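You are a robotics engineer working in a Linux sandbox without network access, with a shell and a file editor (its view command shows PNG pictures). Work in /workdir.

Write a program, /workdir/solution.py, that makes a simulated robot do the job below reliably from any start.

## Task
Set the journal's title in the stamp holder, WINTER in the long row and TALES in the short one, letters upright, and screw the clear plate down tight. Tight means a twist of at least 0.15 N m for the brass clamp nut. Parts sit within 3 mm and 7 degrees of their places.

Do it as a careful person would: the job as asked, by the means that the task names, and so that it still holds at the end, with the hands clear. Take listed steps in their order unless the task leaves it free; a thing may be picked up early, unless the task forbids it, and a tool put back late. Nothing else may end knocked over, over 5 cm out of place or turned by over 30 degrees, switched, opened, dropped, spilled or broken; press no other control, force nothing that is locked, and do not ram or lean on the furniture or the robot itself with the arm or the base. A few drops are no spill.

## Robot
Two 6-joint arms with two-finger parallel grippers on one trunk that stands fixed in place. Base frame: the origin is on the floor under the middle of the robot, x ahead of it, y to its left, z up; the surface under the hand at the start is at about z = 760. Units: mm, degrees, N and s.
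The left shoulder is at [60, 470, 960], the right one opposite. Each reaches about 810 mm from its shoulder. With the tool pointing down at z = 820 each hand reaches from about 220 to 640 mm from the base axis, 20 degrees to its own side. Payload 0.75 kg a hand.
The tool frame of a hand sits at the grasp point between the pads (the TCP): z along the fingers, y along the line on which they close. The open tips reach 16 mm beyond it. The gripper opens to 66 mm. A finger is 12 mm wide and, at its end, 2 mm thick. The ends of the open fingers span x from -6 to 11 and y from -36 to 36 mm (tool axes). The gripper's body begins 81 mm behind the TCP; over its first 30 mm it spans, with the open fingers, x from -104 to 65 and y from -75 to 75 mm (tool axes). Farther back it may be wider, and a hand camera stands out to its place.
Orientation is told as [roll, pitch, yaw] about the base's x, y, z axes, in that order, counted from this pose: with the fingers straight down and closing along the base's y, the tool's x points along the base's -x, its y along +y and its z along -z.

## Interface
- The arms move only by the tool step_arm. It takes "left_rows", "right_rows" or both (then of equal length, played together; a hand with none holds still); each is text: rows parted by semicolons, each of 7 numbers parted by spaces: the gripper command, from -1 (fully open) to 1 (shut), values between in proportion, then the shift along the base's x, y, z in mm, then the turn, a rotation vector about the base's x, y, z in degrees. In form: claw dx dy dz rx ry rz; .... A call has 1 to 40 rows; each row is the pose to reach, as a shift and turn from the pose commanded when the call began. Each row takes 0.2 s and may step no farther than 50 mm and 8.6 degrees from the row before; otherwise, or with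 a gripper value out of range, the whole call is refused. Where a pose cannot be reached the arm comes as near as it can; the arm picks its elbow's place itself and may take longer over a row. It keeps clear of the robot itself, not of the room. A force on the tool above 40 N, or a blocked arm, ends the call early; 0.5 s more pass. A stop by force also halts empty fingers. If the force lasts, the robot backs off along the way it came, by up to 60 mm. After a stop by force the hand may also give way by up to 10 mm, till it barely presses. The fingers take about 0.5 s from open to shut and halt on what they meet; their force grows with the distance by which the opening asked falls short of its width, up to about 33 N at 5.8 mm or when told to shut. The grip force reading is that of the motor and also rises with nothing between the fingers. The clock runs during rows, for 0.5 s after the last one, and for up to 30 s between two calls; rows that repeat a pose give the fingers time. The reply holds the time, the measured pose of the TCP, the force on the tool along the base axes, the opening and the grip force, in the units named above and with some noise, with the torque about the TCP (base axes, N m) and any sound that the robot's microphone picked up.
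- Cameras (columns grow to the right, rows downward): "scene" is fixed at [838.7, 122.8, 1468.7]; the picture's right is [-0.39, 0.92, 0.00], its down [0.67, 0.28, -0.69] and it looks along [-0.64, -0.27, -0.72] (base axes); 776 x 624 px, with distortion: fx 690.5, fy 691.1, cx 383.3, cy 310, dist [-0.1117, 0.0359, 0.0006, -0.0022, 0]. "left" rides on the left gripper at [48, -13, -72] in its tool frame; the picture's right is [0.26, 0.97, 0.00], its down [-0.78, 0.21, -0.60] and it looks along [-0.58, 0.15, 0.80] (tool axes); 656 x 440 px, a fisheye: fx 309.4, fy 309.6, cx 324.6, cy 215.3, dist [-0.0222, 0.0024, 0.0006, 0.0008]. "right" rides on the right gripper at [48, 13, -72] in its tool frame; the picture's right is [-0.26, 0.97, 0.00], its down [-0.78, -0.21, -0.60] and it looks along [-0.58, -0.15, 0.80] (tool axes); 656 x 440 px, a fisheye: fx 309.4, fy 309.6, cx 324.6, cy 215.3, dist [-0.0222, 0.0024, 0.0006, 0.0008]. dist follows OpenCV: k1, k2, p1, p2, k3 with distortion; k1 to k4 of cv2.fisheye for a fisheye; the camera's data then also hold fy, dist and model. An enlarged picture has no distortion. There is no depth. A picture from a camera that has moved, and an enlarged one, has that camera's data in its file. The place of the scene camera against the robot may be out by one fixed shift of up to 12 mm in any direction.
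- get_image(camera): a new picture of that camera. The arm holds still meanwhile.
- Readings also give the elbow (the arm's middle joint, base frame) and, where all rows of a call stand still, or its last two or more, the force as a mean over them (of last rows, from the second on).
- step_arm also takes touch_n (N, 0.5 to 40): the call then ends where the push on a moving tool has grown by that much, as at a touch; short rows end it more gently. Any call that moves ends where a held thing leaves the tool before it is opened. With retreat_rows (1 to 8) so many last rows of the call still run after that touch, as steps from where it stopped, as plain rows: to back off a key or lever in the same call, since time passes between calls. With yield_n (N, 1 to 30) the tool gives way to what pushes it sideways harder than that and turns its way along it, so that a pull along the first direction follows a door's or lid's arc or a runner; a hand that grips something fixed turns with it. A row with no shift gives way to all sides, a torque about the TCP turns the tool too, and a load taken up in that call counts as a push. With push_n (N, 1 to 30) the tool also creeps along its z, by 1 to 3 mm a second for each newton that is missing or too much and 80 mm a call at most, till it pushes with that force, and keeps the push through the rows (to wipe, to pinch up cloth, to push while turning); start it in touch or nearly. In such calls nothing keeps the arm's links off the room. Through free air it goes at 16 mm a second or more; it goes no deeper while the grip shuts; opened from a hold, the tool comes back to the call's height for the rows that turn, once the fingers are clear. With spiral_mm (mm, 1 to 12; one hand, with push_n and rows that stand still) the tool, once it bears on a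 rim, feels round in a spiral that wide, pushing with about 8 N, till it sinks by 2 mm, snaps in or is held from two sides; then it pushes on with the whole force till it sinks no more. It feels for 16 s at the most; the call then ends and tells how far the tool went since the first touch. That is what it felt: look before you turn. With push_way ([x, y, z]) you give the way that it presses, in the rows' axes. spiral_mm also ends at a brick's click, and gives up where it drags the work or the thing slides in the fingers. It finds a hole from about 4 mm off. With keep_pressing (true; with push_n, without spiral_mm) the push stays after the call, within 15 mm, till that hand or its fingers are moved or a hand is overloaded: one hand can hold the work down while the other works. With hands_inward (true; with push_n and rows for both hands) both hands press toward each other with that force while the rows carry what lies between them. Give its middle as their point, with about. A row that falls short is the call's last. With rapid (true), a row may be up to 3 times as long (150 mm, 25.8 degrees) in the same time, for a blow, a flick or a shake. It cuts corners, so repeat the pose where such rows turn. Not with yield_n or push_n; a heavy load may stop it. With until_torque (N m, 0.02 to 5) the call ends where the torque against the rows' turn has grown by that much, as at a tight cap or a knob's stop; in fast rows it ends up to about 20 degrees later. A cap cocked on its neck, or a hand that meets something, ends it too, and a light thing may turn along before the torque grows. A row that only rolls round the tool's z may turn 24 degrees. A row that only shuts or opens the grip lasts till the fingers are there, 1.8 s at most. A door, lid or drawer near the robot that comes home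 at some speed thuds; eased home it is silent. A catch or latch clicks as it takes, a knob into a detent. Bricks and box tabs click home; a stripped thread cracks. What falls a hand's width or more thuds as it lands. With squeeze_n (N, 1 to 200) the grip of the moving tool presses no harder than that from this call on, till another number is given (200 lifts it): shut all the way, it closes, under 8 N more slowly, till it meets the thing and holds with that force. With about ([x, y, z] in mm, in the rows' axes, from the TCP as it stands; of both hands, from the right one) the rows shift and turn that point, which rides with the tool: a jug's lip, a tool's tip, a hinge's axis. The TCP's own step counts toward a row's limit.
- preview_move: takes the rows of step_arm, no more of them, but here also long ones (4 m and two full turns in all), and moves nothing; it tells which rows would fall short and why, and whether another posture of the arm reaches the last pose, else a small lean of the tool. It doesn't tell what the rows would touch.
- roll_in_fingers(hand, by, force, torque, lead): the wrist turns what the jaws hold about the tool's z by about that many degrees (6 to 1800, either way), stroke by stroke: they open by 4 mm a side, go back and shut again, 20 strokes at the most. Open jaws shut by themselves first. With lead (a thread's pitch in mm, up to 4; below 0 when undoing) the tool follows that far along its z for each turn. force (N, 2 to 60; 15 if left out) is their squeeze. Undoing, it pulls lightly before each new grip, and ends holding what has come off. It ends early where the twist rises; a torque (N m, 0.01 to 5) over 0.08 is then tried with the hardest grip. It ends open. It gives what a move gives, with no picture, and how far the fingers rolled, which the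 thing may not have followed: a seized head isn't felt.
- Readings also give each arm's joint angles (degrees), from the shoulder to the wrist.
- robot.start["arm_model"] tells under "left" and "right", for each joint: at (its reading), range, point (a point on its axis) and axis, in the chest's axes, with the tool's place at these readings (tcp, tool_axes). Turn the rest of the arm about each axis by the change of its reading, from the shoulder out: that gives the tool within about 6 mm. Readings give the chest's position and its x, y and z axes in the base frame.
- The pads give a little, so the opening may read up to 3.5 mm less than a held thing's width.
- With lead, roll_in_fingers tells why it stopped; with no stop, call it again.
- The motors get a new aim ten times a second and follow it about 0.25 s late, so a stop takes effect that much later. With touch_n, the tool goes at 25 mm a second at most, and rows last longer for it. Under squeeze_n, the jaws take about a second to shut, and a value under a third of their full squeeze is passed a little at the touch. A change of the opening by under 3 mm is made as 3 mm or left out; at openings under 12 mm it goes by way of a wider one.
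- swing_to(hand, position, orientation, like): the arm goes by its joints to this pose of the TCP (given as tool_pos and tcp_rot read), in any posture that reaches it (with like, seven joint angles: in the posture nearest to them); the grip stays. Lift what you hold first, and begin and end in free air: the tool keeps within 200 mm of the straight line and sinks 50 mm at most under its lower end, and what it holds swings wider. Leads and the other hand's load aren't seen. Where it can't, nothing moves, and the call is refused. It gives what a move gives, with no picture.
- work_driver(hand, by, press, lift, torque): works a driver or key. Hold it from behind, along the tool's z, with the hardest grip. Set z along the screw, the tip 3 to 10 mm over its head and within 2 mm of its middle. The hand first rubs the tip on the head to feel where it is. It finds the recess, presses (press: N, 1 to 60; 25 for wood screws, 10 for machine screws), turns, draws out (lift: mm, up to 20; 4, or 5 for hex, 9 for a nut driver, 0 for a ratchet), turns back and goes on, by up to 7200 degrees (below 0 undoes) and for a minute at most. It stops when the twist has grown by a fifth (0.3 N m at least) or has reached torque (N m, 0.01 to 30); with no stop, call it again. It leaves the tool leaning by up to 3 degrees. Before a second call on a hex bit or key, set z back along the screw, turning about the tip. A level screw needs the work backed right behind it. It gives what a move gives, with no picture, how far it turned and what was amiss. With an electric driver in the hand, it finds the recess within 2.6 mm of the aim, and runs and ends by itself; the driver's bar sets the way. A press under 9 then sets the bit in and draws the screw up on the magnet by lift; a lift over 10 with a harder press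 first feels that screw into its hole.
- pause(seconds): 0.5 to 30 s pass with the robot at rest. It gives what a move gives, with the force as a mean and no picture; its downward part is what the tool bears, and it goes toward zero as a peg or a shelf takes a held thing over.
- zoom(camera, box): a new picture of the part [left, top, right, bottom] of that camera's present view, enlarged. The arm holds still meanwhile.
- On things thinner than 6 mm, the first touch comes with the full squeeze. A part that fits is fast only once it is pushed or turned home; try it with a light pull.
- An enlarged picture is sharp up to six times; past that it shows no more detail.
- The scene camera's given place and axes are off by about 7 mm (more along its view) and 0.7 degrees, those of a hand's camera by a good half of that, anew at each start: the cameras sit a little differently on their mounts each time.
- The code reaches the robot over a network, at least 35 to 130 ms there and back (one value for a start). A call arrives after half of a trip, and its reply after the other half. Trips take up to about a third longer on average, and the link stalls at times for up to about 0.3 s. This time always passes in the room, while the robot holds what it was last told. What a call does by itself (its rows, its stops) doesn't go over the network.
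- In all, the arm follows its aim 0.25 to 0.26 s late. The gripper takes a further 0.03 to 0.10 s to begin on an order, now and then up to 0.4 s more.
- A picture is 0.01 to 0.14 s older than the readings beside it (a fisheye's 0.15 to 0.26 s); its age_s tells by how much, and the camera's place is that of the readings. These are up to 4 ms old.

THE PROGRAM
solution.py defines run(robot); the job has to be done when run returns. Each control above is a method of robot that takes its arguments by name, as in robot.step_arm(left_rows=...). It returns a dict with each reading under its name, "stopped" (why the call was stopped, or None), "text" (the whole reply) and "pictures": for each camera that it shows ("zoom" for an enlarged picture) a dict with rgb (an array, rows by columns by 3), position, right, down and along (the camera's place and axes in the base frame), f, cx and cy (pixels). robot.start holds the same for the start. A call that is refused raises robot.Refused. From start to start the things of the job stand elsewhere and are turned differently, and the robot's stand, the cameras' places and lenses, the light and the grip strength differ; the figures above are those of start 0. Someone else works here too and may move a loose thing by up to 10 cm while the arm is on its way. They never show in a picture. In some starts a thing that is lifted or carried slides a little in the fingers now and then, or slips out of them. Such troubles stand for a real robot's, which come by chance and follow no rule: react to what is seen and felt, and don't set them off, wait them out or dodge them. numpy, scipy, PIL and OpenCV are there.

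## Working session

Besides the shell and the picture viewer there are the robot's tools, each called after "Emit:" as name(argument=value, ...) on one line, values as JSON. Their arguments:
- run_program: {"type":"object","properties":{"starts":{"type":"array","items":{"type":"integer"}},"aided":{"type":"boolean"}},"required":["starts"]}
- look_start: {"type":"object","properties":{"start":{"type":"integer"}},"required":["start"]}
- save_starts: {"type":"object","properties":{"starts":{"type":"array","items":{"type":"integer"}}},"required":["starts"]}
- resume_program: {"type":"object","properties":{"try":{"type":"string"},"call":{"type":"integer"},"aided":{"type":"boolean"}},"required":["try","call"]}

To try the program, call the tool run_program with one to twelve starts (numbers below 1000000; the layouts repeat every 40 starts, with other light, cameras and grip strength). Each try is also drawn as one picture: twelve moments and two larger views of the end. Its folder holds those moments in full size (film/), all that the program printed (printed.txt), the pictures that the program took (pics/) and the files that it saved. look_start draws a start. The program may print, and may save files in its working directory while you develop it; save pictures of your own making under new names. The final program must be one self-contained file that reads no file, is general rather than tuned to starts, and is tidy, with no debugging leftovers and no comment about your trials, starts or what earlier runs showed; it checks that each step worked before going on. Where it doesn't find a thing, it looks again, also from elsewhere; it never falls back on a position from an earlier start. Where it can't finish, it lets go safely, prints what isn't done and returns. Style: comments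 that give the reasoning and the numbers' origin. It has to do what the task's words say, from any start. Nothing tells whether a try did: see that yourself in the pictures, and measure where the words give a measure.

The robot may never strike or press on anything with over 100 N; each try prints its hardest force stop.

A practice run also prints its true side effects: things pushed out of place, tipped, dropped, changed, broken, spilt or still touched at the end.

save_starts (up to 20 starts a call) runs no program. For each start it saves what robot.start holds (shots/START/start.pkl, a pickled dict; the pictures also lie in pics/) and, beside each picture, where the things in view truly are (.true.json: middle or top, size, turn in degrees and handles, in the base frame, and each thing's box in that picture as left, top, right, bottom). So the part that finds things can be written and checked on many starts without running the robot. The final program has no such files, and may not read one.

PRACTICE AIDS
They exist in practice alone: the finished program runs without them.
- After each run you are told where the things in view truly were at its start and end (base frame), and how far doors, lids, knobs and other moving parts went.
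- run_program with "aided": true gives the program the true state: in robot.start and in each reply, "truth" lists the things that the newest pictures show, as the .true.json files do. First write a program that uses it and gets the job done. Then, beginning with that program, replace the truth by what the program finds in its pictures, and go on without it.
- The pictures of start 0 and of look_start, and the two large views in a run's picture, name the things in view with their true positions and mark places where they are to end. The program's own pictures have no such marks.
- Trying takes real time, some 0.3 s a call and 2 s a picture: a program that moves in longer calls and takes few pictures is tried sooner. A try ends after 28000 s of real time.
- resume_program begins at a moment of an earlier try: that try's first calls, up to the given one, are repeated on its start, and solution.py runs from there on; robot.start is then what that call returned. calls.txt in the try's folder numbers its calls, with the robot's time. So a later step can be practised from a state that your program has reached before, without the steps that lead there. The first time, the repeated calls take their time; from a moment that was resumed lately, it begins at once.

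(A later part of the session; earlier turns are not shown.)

```bash
cd /workdir; sed -n 330,650p src/f_job.py
```

```text
                    return self.holder @ place
            arm.glide((raised(arm.aim, 20), 4))
        raise Trouble("a stamp does not go into its pocket")

    def set_letters(self):
        """Moves stamps till the title is set, and reads it over after the last move."""
        changed = False
        for _ in range(60):
            step = self.next_move()
            if step is not None:
                stamp, (_, arm, grasp, goal) = step
                changed |= self.move_stamp(stamp, arm, grasp, goal)
            elif changed:
                self.find_holder(self.holder)
                changed = False
            else:
                return
        raise Trouble("the stamps do not stay where they are put")

    # ------------------------------------------------------------ the plate

    def plate_near(self, views, near):
        frame, share, count = fit(views, near, plate_edges, (4, 4, 4, 0.1, 0.1, 3), (6, 3, 1.5, 0.7))
        NOTE("plate", share, count, inverse(near) @ frame)
        if share < 0.55 or count < 40:
            raise Trouble("the clear plate is not where it should be")
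        return frame

    def take_plate(self, place):
        """Picks the plate up so that it can be put in that place; returns its pose in the hand."""
        arm = self.right
        arm.opening = WIDE_OPEN
        if self.plate is None:
            raise Trouble("the clear plate was not found")
        views = [view for x in (-60, 60) for heading in (-90, 90)
                 for view in self.look_at(arm, at(self.plate, (x, 0, 0)), 150, heading)]
        self.plate = self.plate_near(views, self.plate)
        # The tips pass under the plate if it lies on its ribs; on the table they must stay higher.
        higher, obstacles = max(0, TABLE + 1 + PLATE_DEPTH - self.plate[2, 3]), self.obstacles(self.plate)
        choice = cheapest((effort(arm, grasp, raised(plate, higher + 3), obstacles)
                           + effort(arm, grasp, place, Obstacles([])), grasp, plate)
                          for grasp in PLATE_GRASPS for plate in (self.plate, self.plate @ flat(0, 0, 0, 180)))
        if choice is None:
            raise Trouble("the clear plate is out of reach")
        _, grasp, plate = choice
        arm.opening = grasp.opening
        arm.travel(raised(plate @ grasp.tool, 45))
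        self.plate_near([arm.look(BEHIND)], plate)
        self.plate = None
        gripped = raised(plate, higher)
        return self.take(arm, gripped, grasp, PLATE_DEPTH, [gripped]) @ pose((0, 0, -higher))

    def lay_plate(self):
        arm, place = self.right, pose((0, 0, PLATE_HIGH))
        held = self.take_plate(self.holder @ place)
        for _ in range(3):
            arm.travel(raised(self.holder @ place @ inverse(held), 40))
            view = arm.look(BEHIND)
            # If it is not to be seen, touch has to tell whether it has slid in the fingers.
            seen = held_plate(view, view.tool @ held)
            held = held if seen is None else inverse(view.tool) @ seen
            self.follow_holder([arm.look(WIDE)])
            goal = self.holder @ place @ inverse(held)
            # The studs stand 17.5 mm over the stamps, and the plate's holes leave 2 mm round them.
            arm.settle(raised(goal, 27), held[:3, 3], 0.7, 0.3)
            left = arm.lower(goal)
            for radius in (2, 3.5):
                if left > 3:
                    arm.stir(radius)
                    left = arm.lower(goal)
            NOTE("plate left", left)
            # With one end on a stud it would be 7 mm too high.
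            if left < 6:
                break
            arm.glide((raised(arm.aim, 20), 4))
        else:
            raise Trouble("the clear plate does not go over the studs")
        self.let_go(arm, WIDE_OPEN)
        self.find_holder(self.holder)
        if not self.covered:
            raise Trouble("the clear plate is not on the holder")

    # ------------------------------------------------------------ the nuts

    def nut_near(self, view, near, reach=6):
        """The upright nut that a view shows near a pose; it is given the same turn."""
        view = view.unmasked()
        fits = [fit([view], guess, nut_top, (6, 6, 8, 0.1, 0.1, 0.1), (4, 2, 1, 0.6))
                for guess in [near] + [frame for _, frame, _ in brass_in(view)]]
        for frame, share, _ in sorted(fits, key=lambda result: -result[1]):
            if share > 0.55 and length(frame[:3, 3] - near[:3, 3]) < reach:
                NOTE("nut", share, frame[:3, 3] - near[:3, 3])
                return pose(frame[:3, 3], near[:3, :3])
        raise Trouble("a nut is not where it should be")

    def over_stud(self, x):
        """The place of a nut that is down on its stud, turned so that the hand's camera sees the title."""
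        places = [self.holder @ flat(x, 0, NUT_HIGH, 90 - 90 * np.sign(x) + yaw)
                  for yaw in (0, 30, -30, 60, -60)]
        place = next((place for place in places if self.right.reaches(place @ NUT_GRASP.tool)), None)
        if place is None:
            raise Trouble("a stud is out of reach")
        return place

    def gap_under(self, nut):
        """How far a nut on a stud is from being down on the plate."""
        return nut[2, 3] - self.holder[2, 3] - NUT_HIGH

    def take_nut(self, arm, nut, frame, grasp, depth):
        """Picks up a loose nut, taken as turned like that frame; returns its pose in the hand."""
        self.use(arm).opening = 50
        arm.travel(raised(frame @ grasp.tool, 36))
        if not is_lying(frame):
            frame = self.nut_near(arm.look(CLOSE), frame, 15)
        self.nuts = [other for other in self.nuts if other is not nut]
        return self.take(arm, frame, grasp, depth, [frame])

    def nearest_nut(self):
        """The upright nut that is easiest for the right hand, as (cost, nut, its pose turned to suit)."""
        options = []
        for nut, yaw in itertools.product(self.nuts, range(-180, 180, 30)):
            if not is_lying(nut):
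                turned = flat(*nut[:3, 3], yaw)
                cost = effort(self.right, NUT_GRASP, turned, self.obstacles(nut)) + 0.01 * abs(yaw)
                options.append((cost, nut, turned))
        return cheapest(options)

    def fetch_nut(self):
        """Brings a nut that is out of easy reach, or has fallen over, to a free spot nearby."""
        for nut in self.nuts:
            move = Planner(self.arms, self.obstacles(nut), self.table).fetch_nut(nut)
            if move:
                _, arm, grasp, rest, frame = move
                self.set_down(arm, self.take_nut(arm, nut, frame, grasp, FETCHING_DEPTH), rest, False)
                self.let_go(arm, grasp.opening)
                self.find_nut(rest)
                return

    def fit_nut(self, x):
        """Puts a loose nut on the stud at x."""
        # One that is upside down takes three moves at worst: nearer by, onto its rim, upright.
        for _ in range(3):
            if self.nearest_nut() is None:
                self.fetch_nut()
        choice, arm = self.nearest_nut(), self.right
        if choice is None:
            raise Trouble("no nut was found, or could be reached")
        held = self.take_nut(arm, *choice[1:], NUT_GRASP, NUT_DEPTH)
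        # The bore leaves a millimetre round the stud, and the aim scatters by nearly as much. So
        # after two misses the nut is tried to each side; stirring would tip it in the fingers.
        for aside in ((0, 0), (0, 0), (0, -0.9), (0, 0.9), (-0.9, 0), (0.9, 0)):
            # A little inward of the stud more of the title is in view.
            inward = pose(-0.4 * x * self.holder[:3, 0])
            arm.travel(raised(inward @ self.over_stud(x) @ inverse(held), 45))
            view = arm.look(WIDE)
            held = inverse(view.tool) @ self.nut_near(view, view.tool @ held, 10)
            self.follow_holder([view], [at(view.tool @ held, NUT)])
            goal = self.over_stud(x) @ pose((*aside, 0)) @ inverse(held)
            arm.travel(raised(goal, 45))
            arm.settle(raised(goal, 20), held[:3, 3], 0.7)
            arm.lower(raised(goal, 3.5), 3)
            # On the thread the nut is seen 5 to 7.7 mm over its place, on the stud's tip 9 and more.
            view = arm.look(CLOSE)
            nut = self.nut_near(view, view.tool @ held)
            NOTE("nut left", arm.tool[2, 3] - goal[2, 3], self.gap_under(nut), 0, inverse(self.over_stud(x)) @ nut)
            if self.gap_under(nut) < 8.3:
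                self.let_go(arm, NUT_GRASP.opening + 8)
                return
            arm.glide((raised(arm.aim, 20), 4))
        raise Trouble("a nut does not go onto its stud")

    def centre_on(self, nut, x):
        """Winds the hand back for a stroke and centres it on the nut at stud x; returns the nut's pose."""
        arm = self.right
        arm.grip(NUT_GRASP.opening + 12)
        arm.twist(-STROKE / 2, 20)
        nut = self.nut_near(arm.look(CLOSE), flat(*nut[:3, 3], yaw_of(arm.aim) + 180))
        # Each stroke drags this end of the holder by a millimetre, round a point near the other.
        dx, dy, _ = (nut[:3, 3] - at(self.holder, (-0.65 * x, 0, 0))) * np.sign(x)
        self.holder = flat(*nut[:2, 3], self.holder[2, 3], angle_of(dy, dx)) @ pose((-x, 0, 0))
        goal = nut @ NUT_GRASP.tool
        arm.renew_command()
        arm.settle(goal, PINCH, 0.8, 5)
        arm.lower(raised(goal, 0.5), 2)
        return nut

    def stroke(self, x, angle, gap):
        """Turns the nut at x on by up to that angle; returns the angle turned, and whether it is tight."""
        arm = self.right
        self.shut(arm, NUT_GRASP)
        if gap > 4.5:
            # A light push, so that the thread takes. A stretched arm floats up by as much
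            # as 7 mm while it circles, which would lift a loose nut off.
            arm.glide((raised(arm.aim, -3 - 0.4 * arm.stretch(arm.aim)), 4))
        # The fingers slip at 0.011 N m for each newton of their grip, which is 20 N or more.
        aim = np.clip(0.009 * arm.reply["right_finger_force"], TIGHT + 0.05, TIGHT + 0.1)
        turned, tight, twists, narrowest, start = 0, False, [], arm.width, arm.tool @ pose(PINCH)
        while turned < angle and not tight:
            # A free nut takes up to 0.1 N m; on the plate that grows by up to 0.004 a degree.
            step = min(105 if gap > 3 else 5 if x in self.seated else 20, angle - turned)
            arm.roll(step)
            turned, narrowest = turned + step, min(narrowest, arm.width)
            twists.append(arm.torque)
            if arm.torque > 0.115 and gap <= 3:
                self.seated.add(x)
            # Single readings scatter by 0.03 N m, so three are averaged. One will do if the
            # fingers then slip: the corners of the nut's twelve facets push them 0.8 mm apart.
            slipped = arm.width > narrowest + 0.5 and max(twists[-4:]) > TIGHT + 0.025
            self.twists[x] = max(twists[-4:]) if slipped else sum(twists[-3:]) / 3
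            tight = slipped or self.twists[x] > aim
            # Fingers that slip also roll off sideways, and would drag the holder along.
            if apart(arm.tool @ pose(PINCH), start) > (3 if x in self.seated else 4.5):
                break
        NOTE("stroke", turned, max(twists), aim, apart(arm.tool @ pose(PINCH), start), slipped, tight, twists)
        arm.twist(arm.joints[5], 8)
        return turned, tight

    def nut_on(self, x):
        """Looks at the stud at x; returns the pose of the nut on it, or None."""
        arm = self.use(self.right)
        arm.opening = 50
        arm.travel(raised(self.over_stud(x) @ NUT_GRASP.tool, 40))
        with contextlib.suppress(Trouble):
            return self.nut_near(arm.look(CLOSE), raised(self.over_stud(x), 3), 10)
        return None

    def screw(self, x, spare=None):
        """Screws a nut down at x: tight, or till a spare gap is left under it."""
        arm, nut = self.right, self.nut_on(x)
        if nut is None:
            self.fit_nut(x)
            nut = self.nut_on(x)
        if nut is None:
            raise Trouble("a nut did not stay on its stud")
        arm.grip(NUT_GRASP.opening)
        self.reach_down(arm, nut @ NUT_GRASP.tool, NUT_DEPTH)
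        for _ in range(18):
            nut = self.centre_on(nut, x)
            gap = self.gap_under(nut)
            NOTE("gap", gap)
            if spare is not None and gap < spare + 0.25:
                break
            angle = STROKE if spare is None else min(STROKE, 360 * (gap - spare) / LEAD)
            turned, tight = self.stroke(x, angle, gap)
            nut = raised(nut, -LEAD * turned / 360)
            if tight and gap - LEAD * turned / 360 > 3:
                raise Trouble("a nut is stiff before it is down on the plate")
            if tight:
                break
        else:
            raise Trouble("a nut does not get tight")
        self.let_go(arm, NUT_GRASP.opening + 8)

    def clamp(self):
        """The studs stand beyond the stamps, so one nut alone would tip the plate: the first
        stops just short of it. Then both are tightened, and the other is tried once more."""
        self.screw(STUD_X, spare=1.0)
        for x in (-STUD_X, STUD_X, -STUD_X):
            self.screw(x)

    # ------------------------------------------------------------ the whole

    def withdraw(self):
        """Puts down what is in the hand, and takes the hand up out of the way."""
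        arm = self.working
        if self.load is not None and arm.width > 8:
            grasp, rests = self.load
            goal = min(rests, key=lambda rest: effort(arm, grasp, rest, self.obstacles())) @ grasp.tool
            arm.travel(raised(goal, 30))
            arm.lower(raised(goal, -10), 3)
        self.let_go(arm, min(arm.width + 9, WIDE_OPEN))
        arm.travel(overhead(arm.aim))

    def attempt(self):
        """Takes stock and does what is left to do."""
        for arm in self.arms:
            if arm.command is None:
                self.use(arm).anchor()
        self.survey()
        if not self.covered:
            self.draw_holder()
            self.set_letters()
            # Again, in case a stamp stood in its way.
            self.draw_holder()
            self.lay_plate()
        self.clamp()

    def left_to_do(self):
        if self.covered:
            return "screwing the plate down tight"
        placed = [] if self.holder is None else self.title_in(self.holder)
        letters = [f"setting {place[0]}" for place in TITLE if place not in placed]
        return ", ".join(letters + ["laying the plate on", "screwing it down"])


def run(robot):
    job, troubles, done = Job(robot), [], False
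    # After a trouble the job is taken up from a fresh look, unless that has stopped helping.
    while not done and len(troubles) < 16 and not (len(troubles) > 3 and len(set(troubles[-4:])) == 1):
        try:
            job.attempt()
            done = True
        except (Trouble, robot.Refused) as trouble:
            print(f"Trouble: {trouble}.")
            NOTE("trouble", str(trouble))
            troubles.append(str(trouble))
            with contextlib.suppress(Trouble, robot.Refused):
                job.withdraw()
    with contextlib.suppress(Trouble, robot.Refused):
        job.working.park()
    if done:
        print("The title is set, and clamped with {:.2f} and {:.2f} N m.".format(*job.twists.values()))
    else:
        print(f"Not done: {job.left_to_do()}.")
```

```bash
cd /workdir; cat src/d_arm.py
```

```text
# ---------------------------------------------------------------- the arms

# Links, from robot.start["arm_model"]: the upper arm has a crank at the elbow.
UPPER_ARM, CRANK, FOREARM, HAND = 300.0, 59.55, 300.0, 199.8
# Joint ranges kept to: inside the model's, and clear of the stretched elbow
# and the straight wrist, where small moves of the tool need large ones.
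JOINT_LOW = np.array([-150, -80, 24, -110, 22, -166])
JOINT_HIGH = np.array([150, 65, 165, 110, 120, 166])
# A soft joint rests DROOP beyond its command and trails it by FRICTION either way.
# The second rows count per unit of load (mm that the hand sinks per degree of
# the joint). All are fitted to the readings after free moves, to within about 1 mm.
DROOP = np.array([[0, -0.31, 0.36, 0, 0, 0], [0, 0.18, 0, 0.26, 0.32, 0]])
FRICTION = np.array([[0.1, 0.07, 0.44, 0.1, 0.18, 0.14], [0, 0.09, 0, 0, 0, 0]])
UPRIGHT_REACH = 570.0               # from the shoulder, with the elbow still bent by 48 degrees
FINE_JOINTS = [1, 3, 4, 5]
FINGERS_DOWN = np.diag([-1.0, 1.0, -1.0])
# The hand cameras in their tool frames, from the task.
MOUNTS = {"left": pose((48, -13, -72), turn((-31.2, -24.01, 72.45))),
          "right": pose((48, 13, -72), turn((-25.7, -33.38, 100.78)))}
# Parts of the hand picture to enlarge: 56 degrees wide ahead of the fingers,
# 40 degrees wide round their tips, and between them to the end of a held plate.
WIDE, CLOSE, BEHIND = [198, 10, 458, 270], [228, 50, 428, 250], [198, 140, 458, 400]
WIDE_OPEN = 66.0
# The fingers toe in, so they hold with their tips, whose middle is at PINCH.
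PINCH = np.array([3.4, 0, 16.2])
# At this height of the TCP a hanging stamp clears the studs by 15 mm.
CRUISE = TABLE + 126


def overhead(tool):
    return raised(tool, max(0, CRUISE - tool[2, 3]))


def finger_hulls(width):
    """Convex parts of both fingers in the tool frame, measured on silhouettes."""
    blade = np.vstack([corners((-1.54, 8.41), (-0.07, 1.67), [16.2]),
                       corners((-30, 21.1), (8.9, 33.9), [-52])])
    root = corners((-30, 19), (12, 70), (-30, -52))
    return [(part + (0, width / 2, 0)) * (1, side, 1) for part in (blade, root) for side in (1, -1)]


def filled(part, spacing):
    """Points all through a body with eight corners."""
    cell = part.reshape(2, 2, 2, 3)
    for axis in range(3):
        count = int(length(np.diff(cell, axis=axis)).max() / spacing) + 2
        cell = np.linspace(cell.take(0, axis), cell.take(1, axis), count, axis=axis)
    return cell.reshape(-1, 3)


@functools.cache
def hand_points(opening):
    """The fingers, their carriages, the camera, the gripper's body as the task gives it,
    and a margin for what is wider farther back."""
    behind = [corners((-30, 20), (-75, 75), (-52, -81)), corners((25, 68), (-35, 35), (-59, -81)),
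              corners((-104, 65), (-75, 75), (-81, -111)), corners((-124, -104), (-75, 75), (-104, -150))]
    return np.vstack([filled(part, 6) for part in finger_hulls(opening)[:2]]
                     + [filled(part, 10) for part in finger_hulls(opening)[2:] + behind])


def meets_stand(tool):
    """The arms stand on a slab; preview_move keeps the hand 180 mm ahead or 870 mm high."""
    x, _, z = at(tool, hand_points(WIDE_OPEN)).T
    return np.any((x < 185) & (z < 872))


class Arm:
    """One arm. Poses are true ones: the calibration is applied both ways."""

    def __init__(self, robot, side):
        self.robot, self.side = robot, side
        self.shoulder = np.add(robot.start["chest position"],
                               robot.start["arm_model"][side]["point"][1]).round()
        self.errors, self.mount = np.zeros((3, 6)), MOUNTS[side]
        self.opening, self.cast, self.trim = WIDE_OPEN, np.zeros(5), np.zeros(6)
        self.aim, self.command, self.drift = None, None, 0
        self.read(robot.start)

    def forward(self, joints):
        waist = about(2, joints[0])
        forearm = waist @ about(1, joints[1] + joints[2])
        hand = forearm @ about(2, joints[3]) @ about(1, joints[4]) @ about(2, joints[5])
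        elbow = self.shoulder + waist @ about(1, joints[1]) @ (CRANK, 0, UPPER_ARM)
        return pose(elbow + FOREARM * forearm[:, 2] + HAND * hand[:, 2], hand)

    def solve(self, tool):
        """Joint angles for a tool pose, with the elbow up and the wrist unflipped."""
        wrist = tool[:3, 3] - HAND * tool[:3, 2] - self.shoulder
        span, upper = length(wrist), np.hypot(CRANK, UPPER_ARM)
        waist, lean = angle_of(wrist[1], wrist[0]), angle_of(length(wrist[:2]), wrist[2])
        shoulder = (lean - angle_of(CRANK, UPPER_ARM)
                    - arc_of((upper ** 2 + span ** 2 - FOREARM ** 2) / (2 * upper * span)))
        forearm = lean + arc_of((FOREARM ** 2 + span ** 2 - upper ** 2) / (2 * FOREARM * span))
        hand = (about(2, waist) @ about(1, forearm)).T @ tool[:3, :3]
        return np.array([waist, shoulder, forearm - shoulder, angle_of(hand[1, 2], hand[0, 2]),
                         arc_of(hand[2, 2]), angle_of(hand[2, 1], -hand[2, 0])])

    def misreading(self, joints):
        """A joint's true angle less its reading: an offset and a wave of two per turn."""
        phase = np.radians(2 * joints)
        return self.errors[0] + self.errors[1] * np.sin(phase) + self.errors[2] * np.cos(phase)

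    def tool_at(self, joints):
        return self.forward(joints + self.misreading(joints))

    def joints_for(self, tool):
        joints = self.solve(tool)
        return joints - self.misreading(joints - self.errors[0])

    def reaches(self, tool):
        """Whether a pose can be reached from above."""
        return all(np.all((JOINT_LOW < joints) & (joints < JOINT_HIGH))
                   for joints in map(self.joints_for, (overhead(tool), tool))) and not meets_stand(tool)

    def stretch(self, tool):
        """Degrees by which the elbow is straighter than 58, from where on moves scatter more."""
        return max(0, 58 - self.joints_for(tool)[2])

    def read(self, reply):
        rotation = Rotation.from_euler("xyz", reply[self.side + "_tcp_rot"], degrees=True)
        self.joints = self.solve(pose(reply[self.side + "_tool_pos"],
                                      rotation.as_matrix() @ FINGERS_DOWN))
        self.width = reply[self.side + "_gripper_width"]
        self.reply = reply

    @property
    def tool(self):
        return self.tool_at(self.joints)

    @property
    def torque(self):
        """The twist on the tool, in N m. The last joint is a spring of 0.147 N m a degree (fitted
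        to the torque readings), and its lag tells the twist with a third of their scatter."""
        return 0.147 * (self.command[5] - self.joints[5])

    def levers(self, joints, point):
        """How far a point of the tool goes per degree of each joint."""
        return np.array([at(self.forward(joints + step), point) for step in np.eye(6)]) \
            - at(self.forward(joints), point)

    def command_for(self, joints, sense):
        """The command under which joints that move in that sense (or 0) get there."""
        load = -self.levers(joints, (-10, 0, -120))[:, 2]
        return joints - DROOP[0] - DROOP[1] * load + sense * (FRICTION[0] + FRICTION[1] * load)

    def anchor(self):
        """Rows count from the last command, so make that known with an absolute move."""
        self.aim, self.trim = raised(self.tool, 2), np.zeros(6)
        self.swing(self.command_for(self.joints_for(self.aim), 0))

    def swing(self, command):
        tool, self.command = self.forward(command), command
        angles = Rotation.from_matrix(tool[:3, :3] @ FINGERS_DOWN).as_euler("xyz", degrees=True)
        self.read(self.robot.swing_to(hand=self.side, position=tool[:3, 3].tolist(),
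                                      orientation=angles.tolist(),
                                      like=list(self.reply[self.side + "_joint angles"])))
        self.drift = 0

    def send(self, commands):
        """Plays joint commands as rows of step_arm."""
        for first in range(0, len(commands), 40):
            batch, origin = commands[first:first + 40], self.forward(self.command)
            rows = [np.r_[1 - 2 * self.opening / WIDE_OPEN, tool[:3, 3] - origin[:3, 3],
                          turn_of(tool[:3, :3] @ origin[:3, :3].T)]
                    for tool in map(self.forward, batch)]
            text = ";".join(" ".join(f"{value:.3f}" for value in row) for row in rows)
            self.read(self.robot.step_arm(**{self.side + "_rows": text}))
            self.command, self.drift = batch[-1], self.drift + 0.012
            reason = self.reply["stopped"] or next((key for key in self.reply if "out of reach" in key), None)
            if reason:
                self.anchor()
                raise Trouble(f"the {self.side} arm did not get there: {reason}")

    def line(self, start, goal, step):
        """Poses along a straight line. The hand turns as the joints would turn it,
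        which keeps the twist joint inside its range."""
        a, b = self.solve(start), self.solve(goal)
        hands = [self.forward(a + (b - a) * t)[:3, :3] for t in np.linspace(0, 1, 7)]
        swing = sum(length(turn_of(p.T @ q)) for p, q in zip(hands, hands[1:]))
        count = int(max(length(goal[:3, 3] - start[:3, 3]) / step, swing / 5.5)) + 1
        return [pose(start[:3, 3] + (goal[:3, 3] - start[:3, 3]) * t,
                     self.forward(a + (b - a) * t)[:3, :3]) for t in np.arange(1, count + 1) / count]

    def glide(self, *legs):
        """Follows legs (pose, mm per row), leading each moving joint by its friction.

        The lead is taken off at the end, or the joints would creep on.
        """
        commands, last, sense = [], self.joints_for(self.aim) + self.trim, np.zeros(6)
        for goal, step in legs:
            for tool in self.line(self.aim, goal, step):
                joints = self.joints_for(tool) + self.trim
                moving = abs(joints - last) > 0.06
                sense, last = np.where(moving, np.sign(joints - last), sense), np.where(moving, joints, last)
                commands.append(self.command_for(joints, sense))
            self.aim = goal
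        self.send(commands + [commands[-1], self.command_for(joints, 0)])

    def travel(self, goal):
        """Up, across and down to a pose, above everything on the table."""
        self.trim = np.zeros(6)
        self.glide((overhead(self.aim), 12), (overhead(goal), 28), (goal, 12))
        self.renew_command()

    def renew_command(self):
        """The robot's idea of the last command creeps away from ours with every call."""
        if self.drift > 0.12:
            self.swing(self.command)

    def park(self):
        self.travel(pose((300, 0.77 * self.shoulder[1], TABLE + 200), FINGERS_DOWN))

    def settle(self, goal, point=PINCH, tolerance=0.9, yaw_tolerance=1.0):
        """Comes down to a pose in free air, again and again till a point of the tool is there.

        What it misses by is trimmed off the shoulder and the wrist, whose steps are
        finer than the waist's. The trim stays for the way further down.
        """
        for _ in range(6):
            self.glide((raised(goal, 9), 8), (goal, 4))
            # The height scatters most and matters least, so it is trimmed by half only.
            miss = (at(goal, point) - at(self.tool, point)) * (1, 1, 0.5)
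            yaw = turn_of(goal[:3, :3] @ self.tool[:3, :3].T)[2]
            yaws = [turn_of(self.forward(self.joints + step)[:3, :3] @ self.forward(self.joints)[:3, :3].T)[2]
                    for step in np.eye(6)]
            effects = np.c_[self.levers(self.joints, point), yaws][FINE_JOINTS]
            self.trim[FINE_JOINTS] += 0.6 * np.clip(np.linalg.solve(effects.T, np.r_[miss, yaw]), -0.8, 0.8)
            if length(miss[:2]) < tolerance and abs(miss[2]) < 2 and abs(yaw) < yaw_tolerance:
                return
        if length(miss) > 5:
            raise Trouble(f"the {self.side} hand stays {length(miss):.0f} mm off its place")

    def lower(self, goal, step=4.0):
        """Straight down to a pose, or till something is met; returns the height left.

        Friction hides light touches from the force reading, but the arm is a spring of
        1.5 N a mm, and in free air it sticks for 6 mm at most: staying further behind
        its aim means a touch, of some 10 N. Stretched out it is softer and sticks longer;
        folded up it is so stiff that the force, under 6 N in free air, tells first.
        """
        sticking = 6.5 + 0.12 * self.stretch(goal)
        while (left := self.tool[2, 3] - goal[2, 3]) > 1.5:
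            behind = self.tool[2, 3] - self.aim[2, 3]
            if behind > sticking or (behind > 2 and self.reply[self.side + "_ft_force"][2] > 12):
                self.aim = raised(self.aim, behind - 0.5)
                self.send([self.command_for(self.joints_for(self.aim) + self.trim, 0)])
                break
            down = np.clip(min(step, sticking + 1.5 - behind), 2, max(left, 2))
            self.glide((raised(goal, left - behind - down), 4.1))
        return left

    def stir(self, radius):
        """Bears down with some 5 N and goes round, so that a part caught on an edge slips in."""
        middle = raised(self.aim, -3.5)
        sides = CIRCLE[np.arange(0, 60, 6) % 36]
        self.glide(*[(pose(radius * side) @ middle, 4) for side in sides], (middle, 4))

    def twist(self, angle, step):
        """Turns the last joint alone to that angle, by so many degrees a row."""
        start, self.aim = self.command, self.aim @ flat(0, 0, 0, angle - self.command[5])
        self.send(np.linspace(start, np.r_[start[:5], angle], int(abs(angle - start[5]) / step) + 2)[1:])

    def roll(self, angle):
        """Turns the hand about its pinch, and forward by the thread's lead, as a nut goes."""
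        pinch = self.aim @ pose(PINCH)
        self.glide(*[(pinch @ flat(0, 0, LEAD * part / 360, part) @ pose(-PINCH), 4)
                     for part in np.linspace(0, angle, int(angle / 16) + 2)[1:]])

    def grip(self, opening):
        """Sets the fingers' gap; 0 shuts them with full force."""
        self.opening = opening
        self.send([self.command] * 3)

    def look(self, box=WIDE):
        # A picture is up to 0.26 s old, so the arm must have been still for longer.
        self.read(self.robot.pause(seconds=0.5))
        return View(self.robot.zoom(camera=self.side, box=box)["pictures"]["zoom"], self)

    def vantages(self, point, distance, headings, tilts=(-15, 0, -30, 15)):
        """Reachable tool poses that have a point in the middle of the WIDE view.

        At no tilt the fingers point down and the view slants by 23 degrees toward
        the heading; a negative tilt makes it steeper.
        """
        sight = at(self.mount, distance * np.array([0, -0.24, 0.97]))
        for tilt, heading in itertools.product(tilts, headings):
            rotation = about(2, heading) @ about(1, -tilt) @ FINGERS_DOWN
            tool = pose(point - rotation @ sight, rotation)
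            if self.reaches(tool):
                yield tool


# ---------------------------------------------------------------- calibration

def table_features(view):
    """SIFT features of the table's pattern: their lines of sight and descriptors."""
    step = 0.5
    grid = level_grid(view.on_level(np.array([[328, 328]]), TABLE)[0], 190, step, TABLE)
    light = view.values(LIGHT, grid)
    pattern = np.clip(128 + 600 * (light / (cv2.GaussianBlur(light, (0, 0), 12) + 1) - 1), 0, 255)
    usable = view.shows(grid) & (length(grid - view.eye) < 340) & (view.values(WARM, grid) < 0.5)
    keys, descriptors = cv2.SIFT_create(900, contrastThreshold=0.008).detectAndCompute(
        pattern.astype(np.uint8), cv2.erode(usable.astype(np.uint8), disc(8)))
    points = grid[0, 0] + step * np.array([(*key.pt, 0) for key in keys]).reshape(-1, 3)
    return points, view.rays(view.pixels(points)), descriptors


def table_matches(views):
    """Per pair of views, the lines of sight to the same spots of the table."""
    features, matches = [table_features(view) for view in views], []
    for i, j in itertools.combinations(range(len(views)), 2):
        (points_i, rays_i, looks_i), (points_j, rays_j, looks_j) = features[i], features[j]
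        # Uncalibrated views disagree by up to 45 mm, less than the pattern's repeat.
        near = length(points_i[:, None] - points_j) < 45
        if near.sum() < 50:
            continue
        pairs = np.array([(found[0].queryIdx, found[0].trainIdx) for found in
                          cv2.BFMatcher().knnMatch(looks_i, looks_j, 2, near.astype(np.uint8))
                          if len(found) == 2 and found[0].distance < 0.75 * found[1].distance])
        if len(pairs) < 8:
            continue
        a, b = points_i[pairs[:, 0], :2].copy(), points_j[pairs[:, 1], :2].copy()
        _, agree = cv2.estimateAffine2D(a, b, ransacReprojThreshold=1.2)
        if agree is not None and agree.sum() >= 8:
            pairs = pairs[agree[:, 0] > 0][:60]
            matches.append((i, j, rays_i[pairs[:, 0]], rays_j[pairs[:, 1]]))
    return matches


def find_fingers(arm, views):
    """Shifts the camera's mount till the fingers' outline lies on that in the views."""
    def model(view, frame):
        edges = np.vstack([outline(view, frame, blade, LIGHT, -1, 1.0)
                           for blade in finger_hulls(view.width)[:2]])
        return edges[edges[:, 2] > -10]

    for view in views:
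        view.place(np.eye(4))
        view.hidden[:] = 0
    fingers, share, _ = fit(views, np.eye(4), model, (4, 4, 7, 0.01, 0.01, 0.01), (9, 5, 2, 1, 0.5))
    if share > 0.5:
        arm.mount = inverse(fingers) @ arm.mount
    for view in views:
        view.place()
    return share


def table_colour(views):
    """The table's channels in one camera: it is the brighter half of what is seen."""
    values = np.hstack([[channel[::8, ::8].ravel() for channel in view.channels] for view in views])
    return np.median(values[:, values[LIGHT] > np.median(values[LIGHT])], 1)


def calibrate(arms, views):
    """Fits the joints' errors and the cameras' turn so that all views agree on the table.

    Returns the median disagreement that is left.
    """
    for arm in arms:
        own = [view for view in views if view.arm is arm]
        find_fingers(arm, own)
        arm.cast = table_colour(own)
    mounts, matches = [arm.mount for arm in arms], table_matches(views)
    if not matches:
        return np.inf
    # Expected sizes of the offsets, the waves and the mount's turn, as measured.
    spread = np.r_[1.2, 0.5, 0.5, 3, 1.5, 3, [0.3] * 12, [0.4] * 3]

    def disagreement(values):
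        for arm, mount, errors in zip(arms, mounts, values.reshape(len(arms), -1) * spread):
            arm.errors = errors[:18].reshape(3, 6)
            arm.mount = pose(PINCH, turn(errors[18:])) @ pose(-PINCH) @ mount
        cameras = [view.arm.tool_at(view.joints) @ view.arm.mount for view in views]
        return np.vstack([meet_level(cameras[i], a, TABLE) - meet_level(cameras[j], b, TABLE)
                          for i, j, a, b in matches])[:, :2]

    def misfit(values, scale):
        # Wrong matches count for little, but the expected sizes count in full: they
        # alone tell an offset of the twist joint from a turn of the camera.
        misses = disagreement(values).ravel() / scale
        return np.r_[np.sign(misses) * np.sqrt(np.log1p(misses ** 2)), 0.7 * values]

    values = np.zeros(len(arms) * len(spread))
    for scale in (6, 1.5, 0.4):
        values = least_squares(misfit, values, args=(scale,), max_nfev=12).x
    left = np.median(length(disagreement(values)))
    for view in views:
        view.place()
    return left
```

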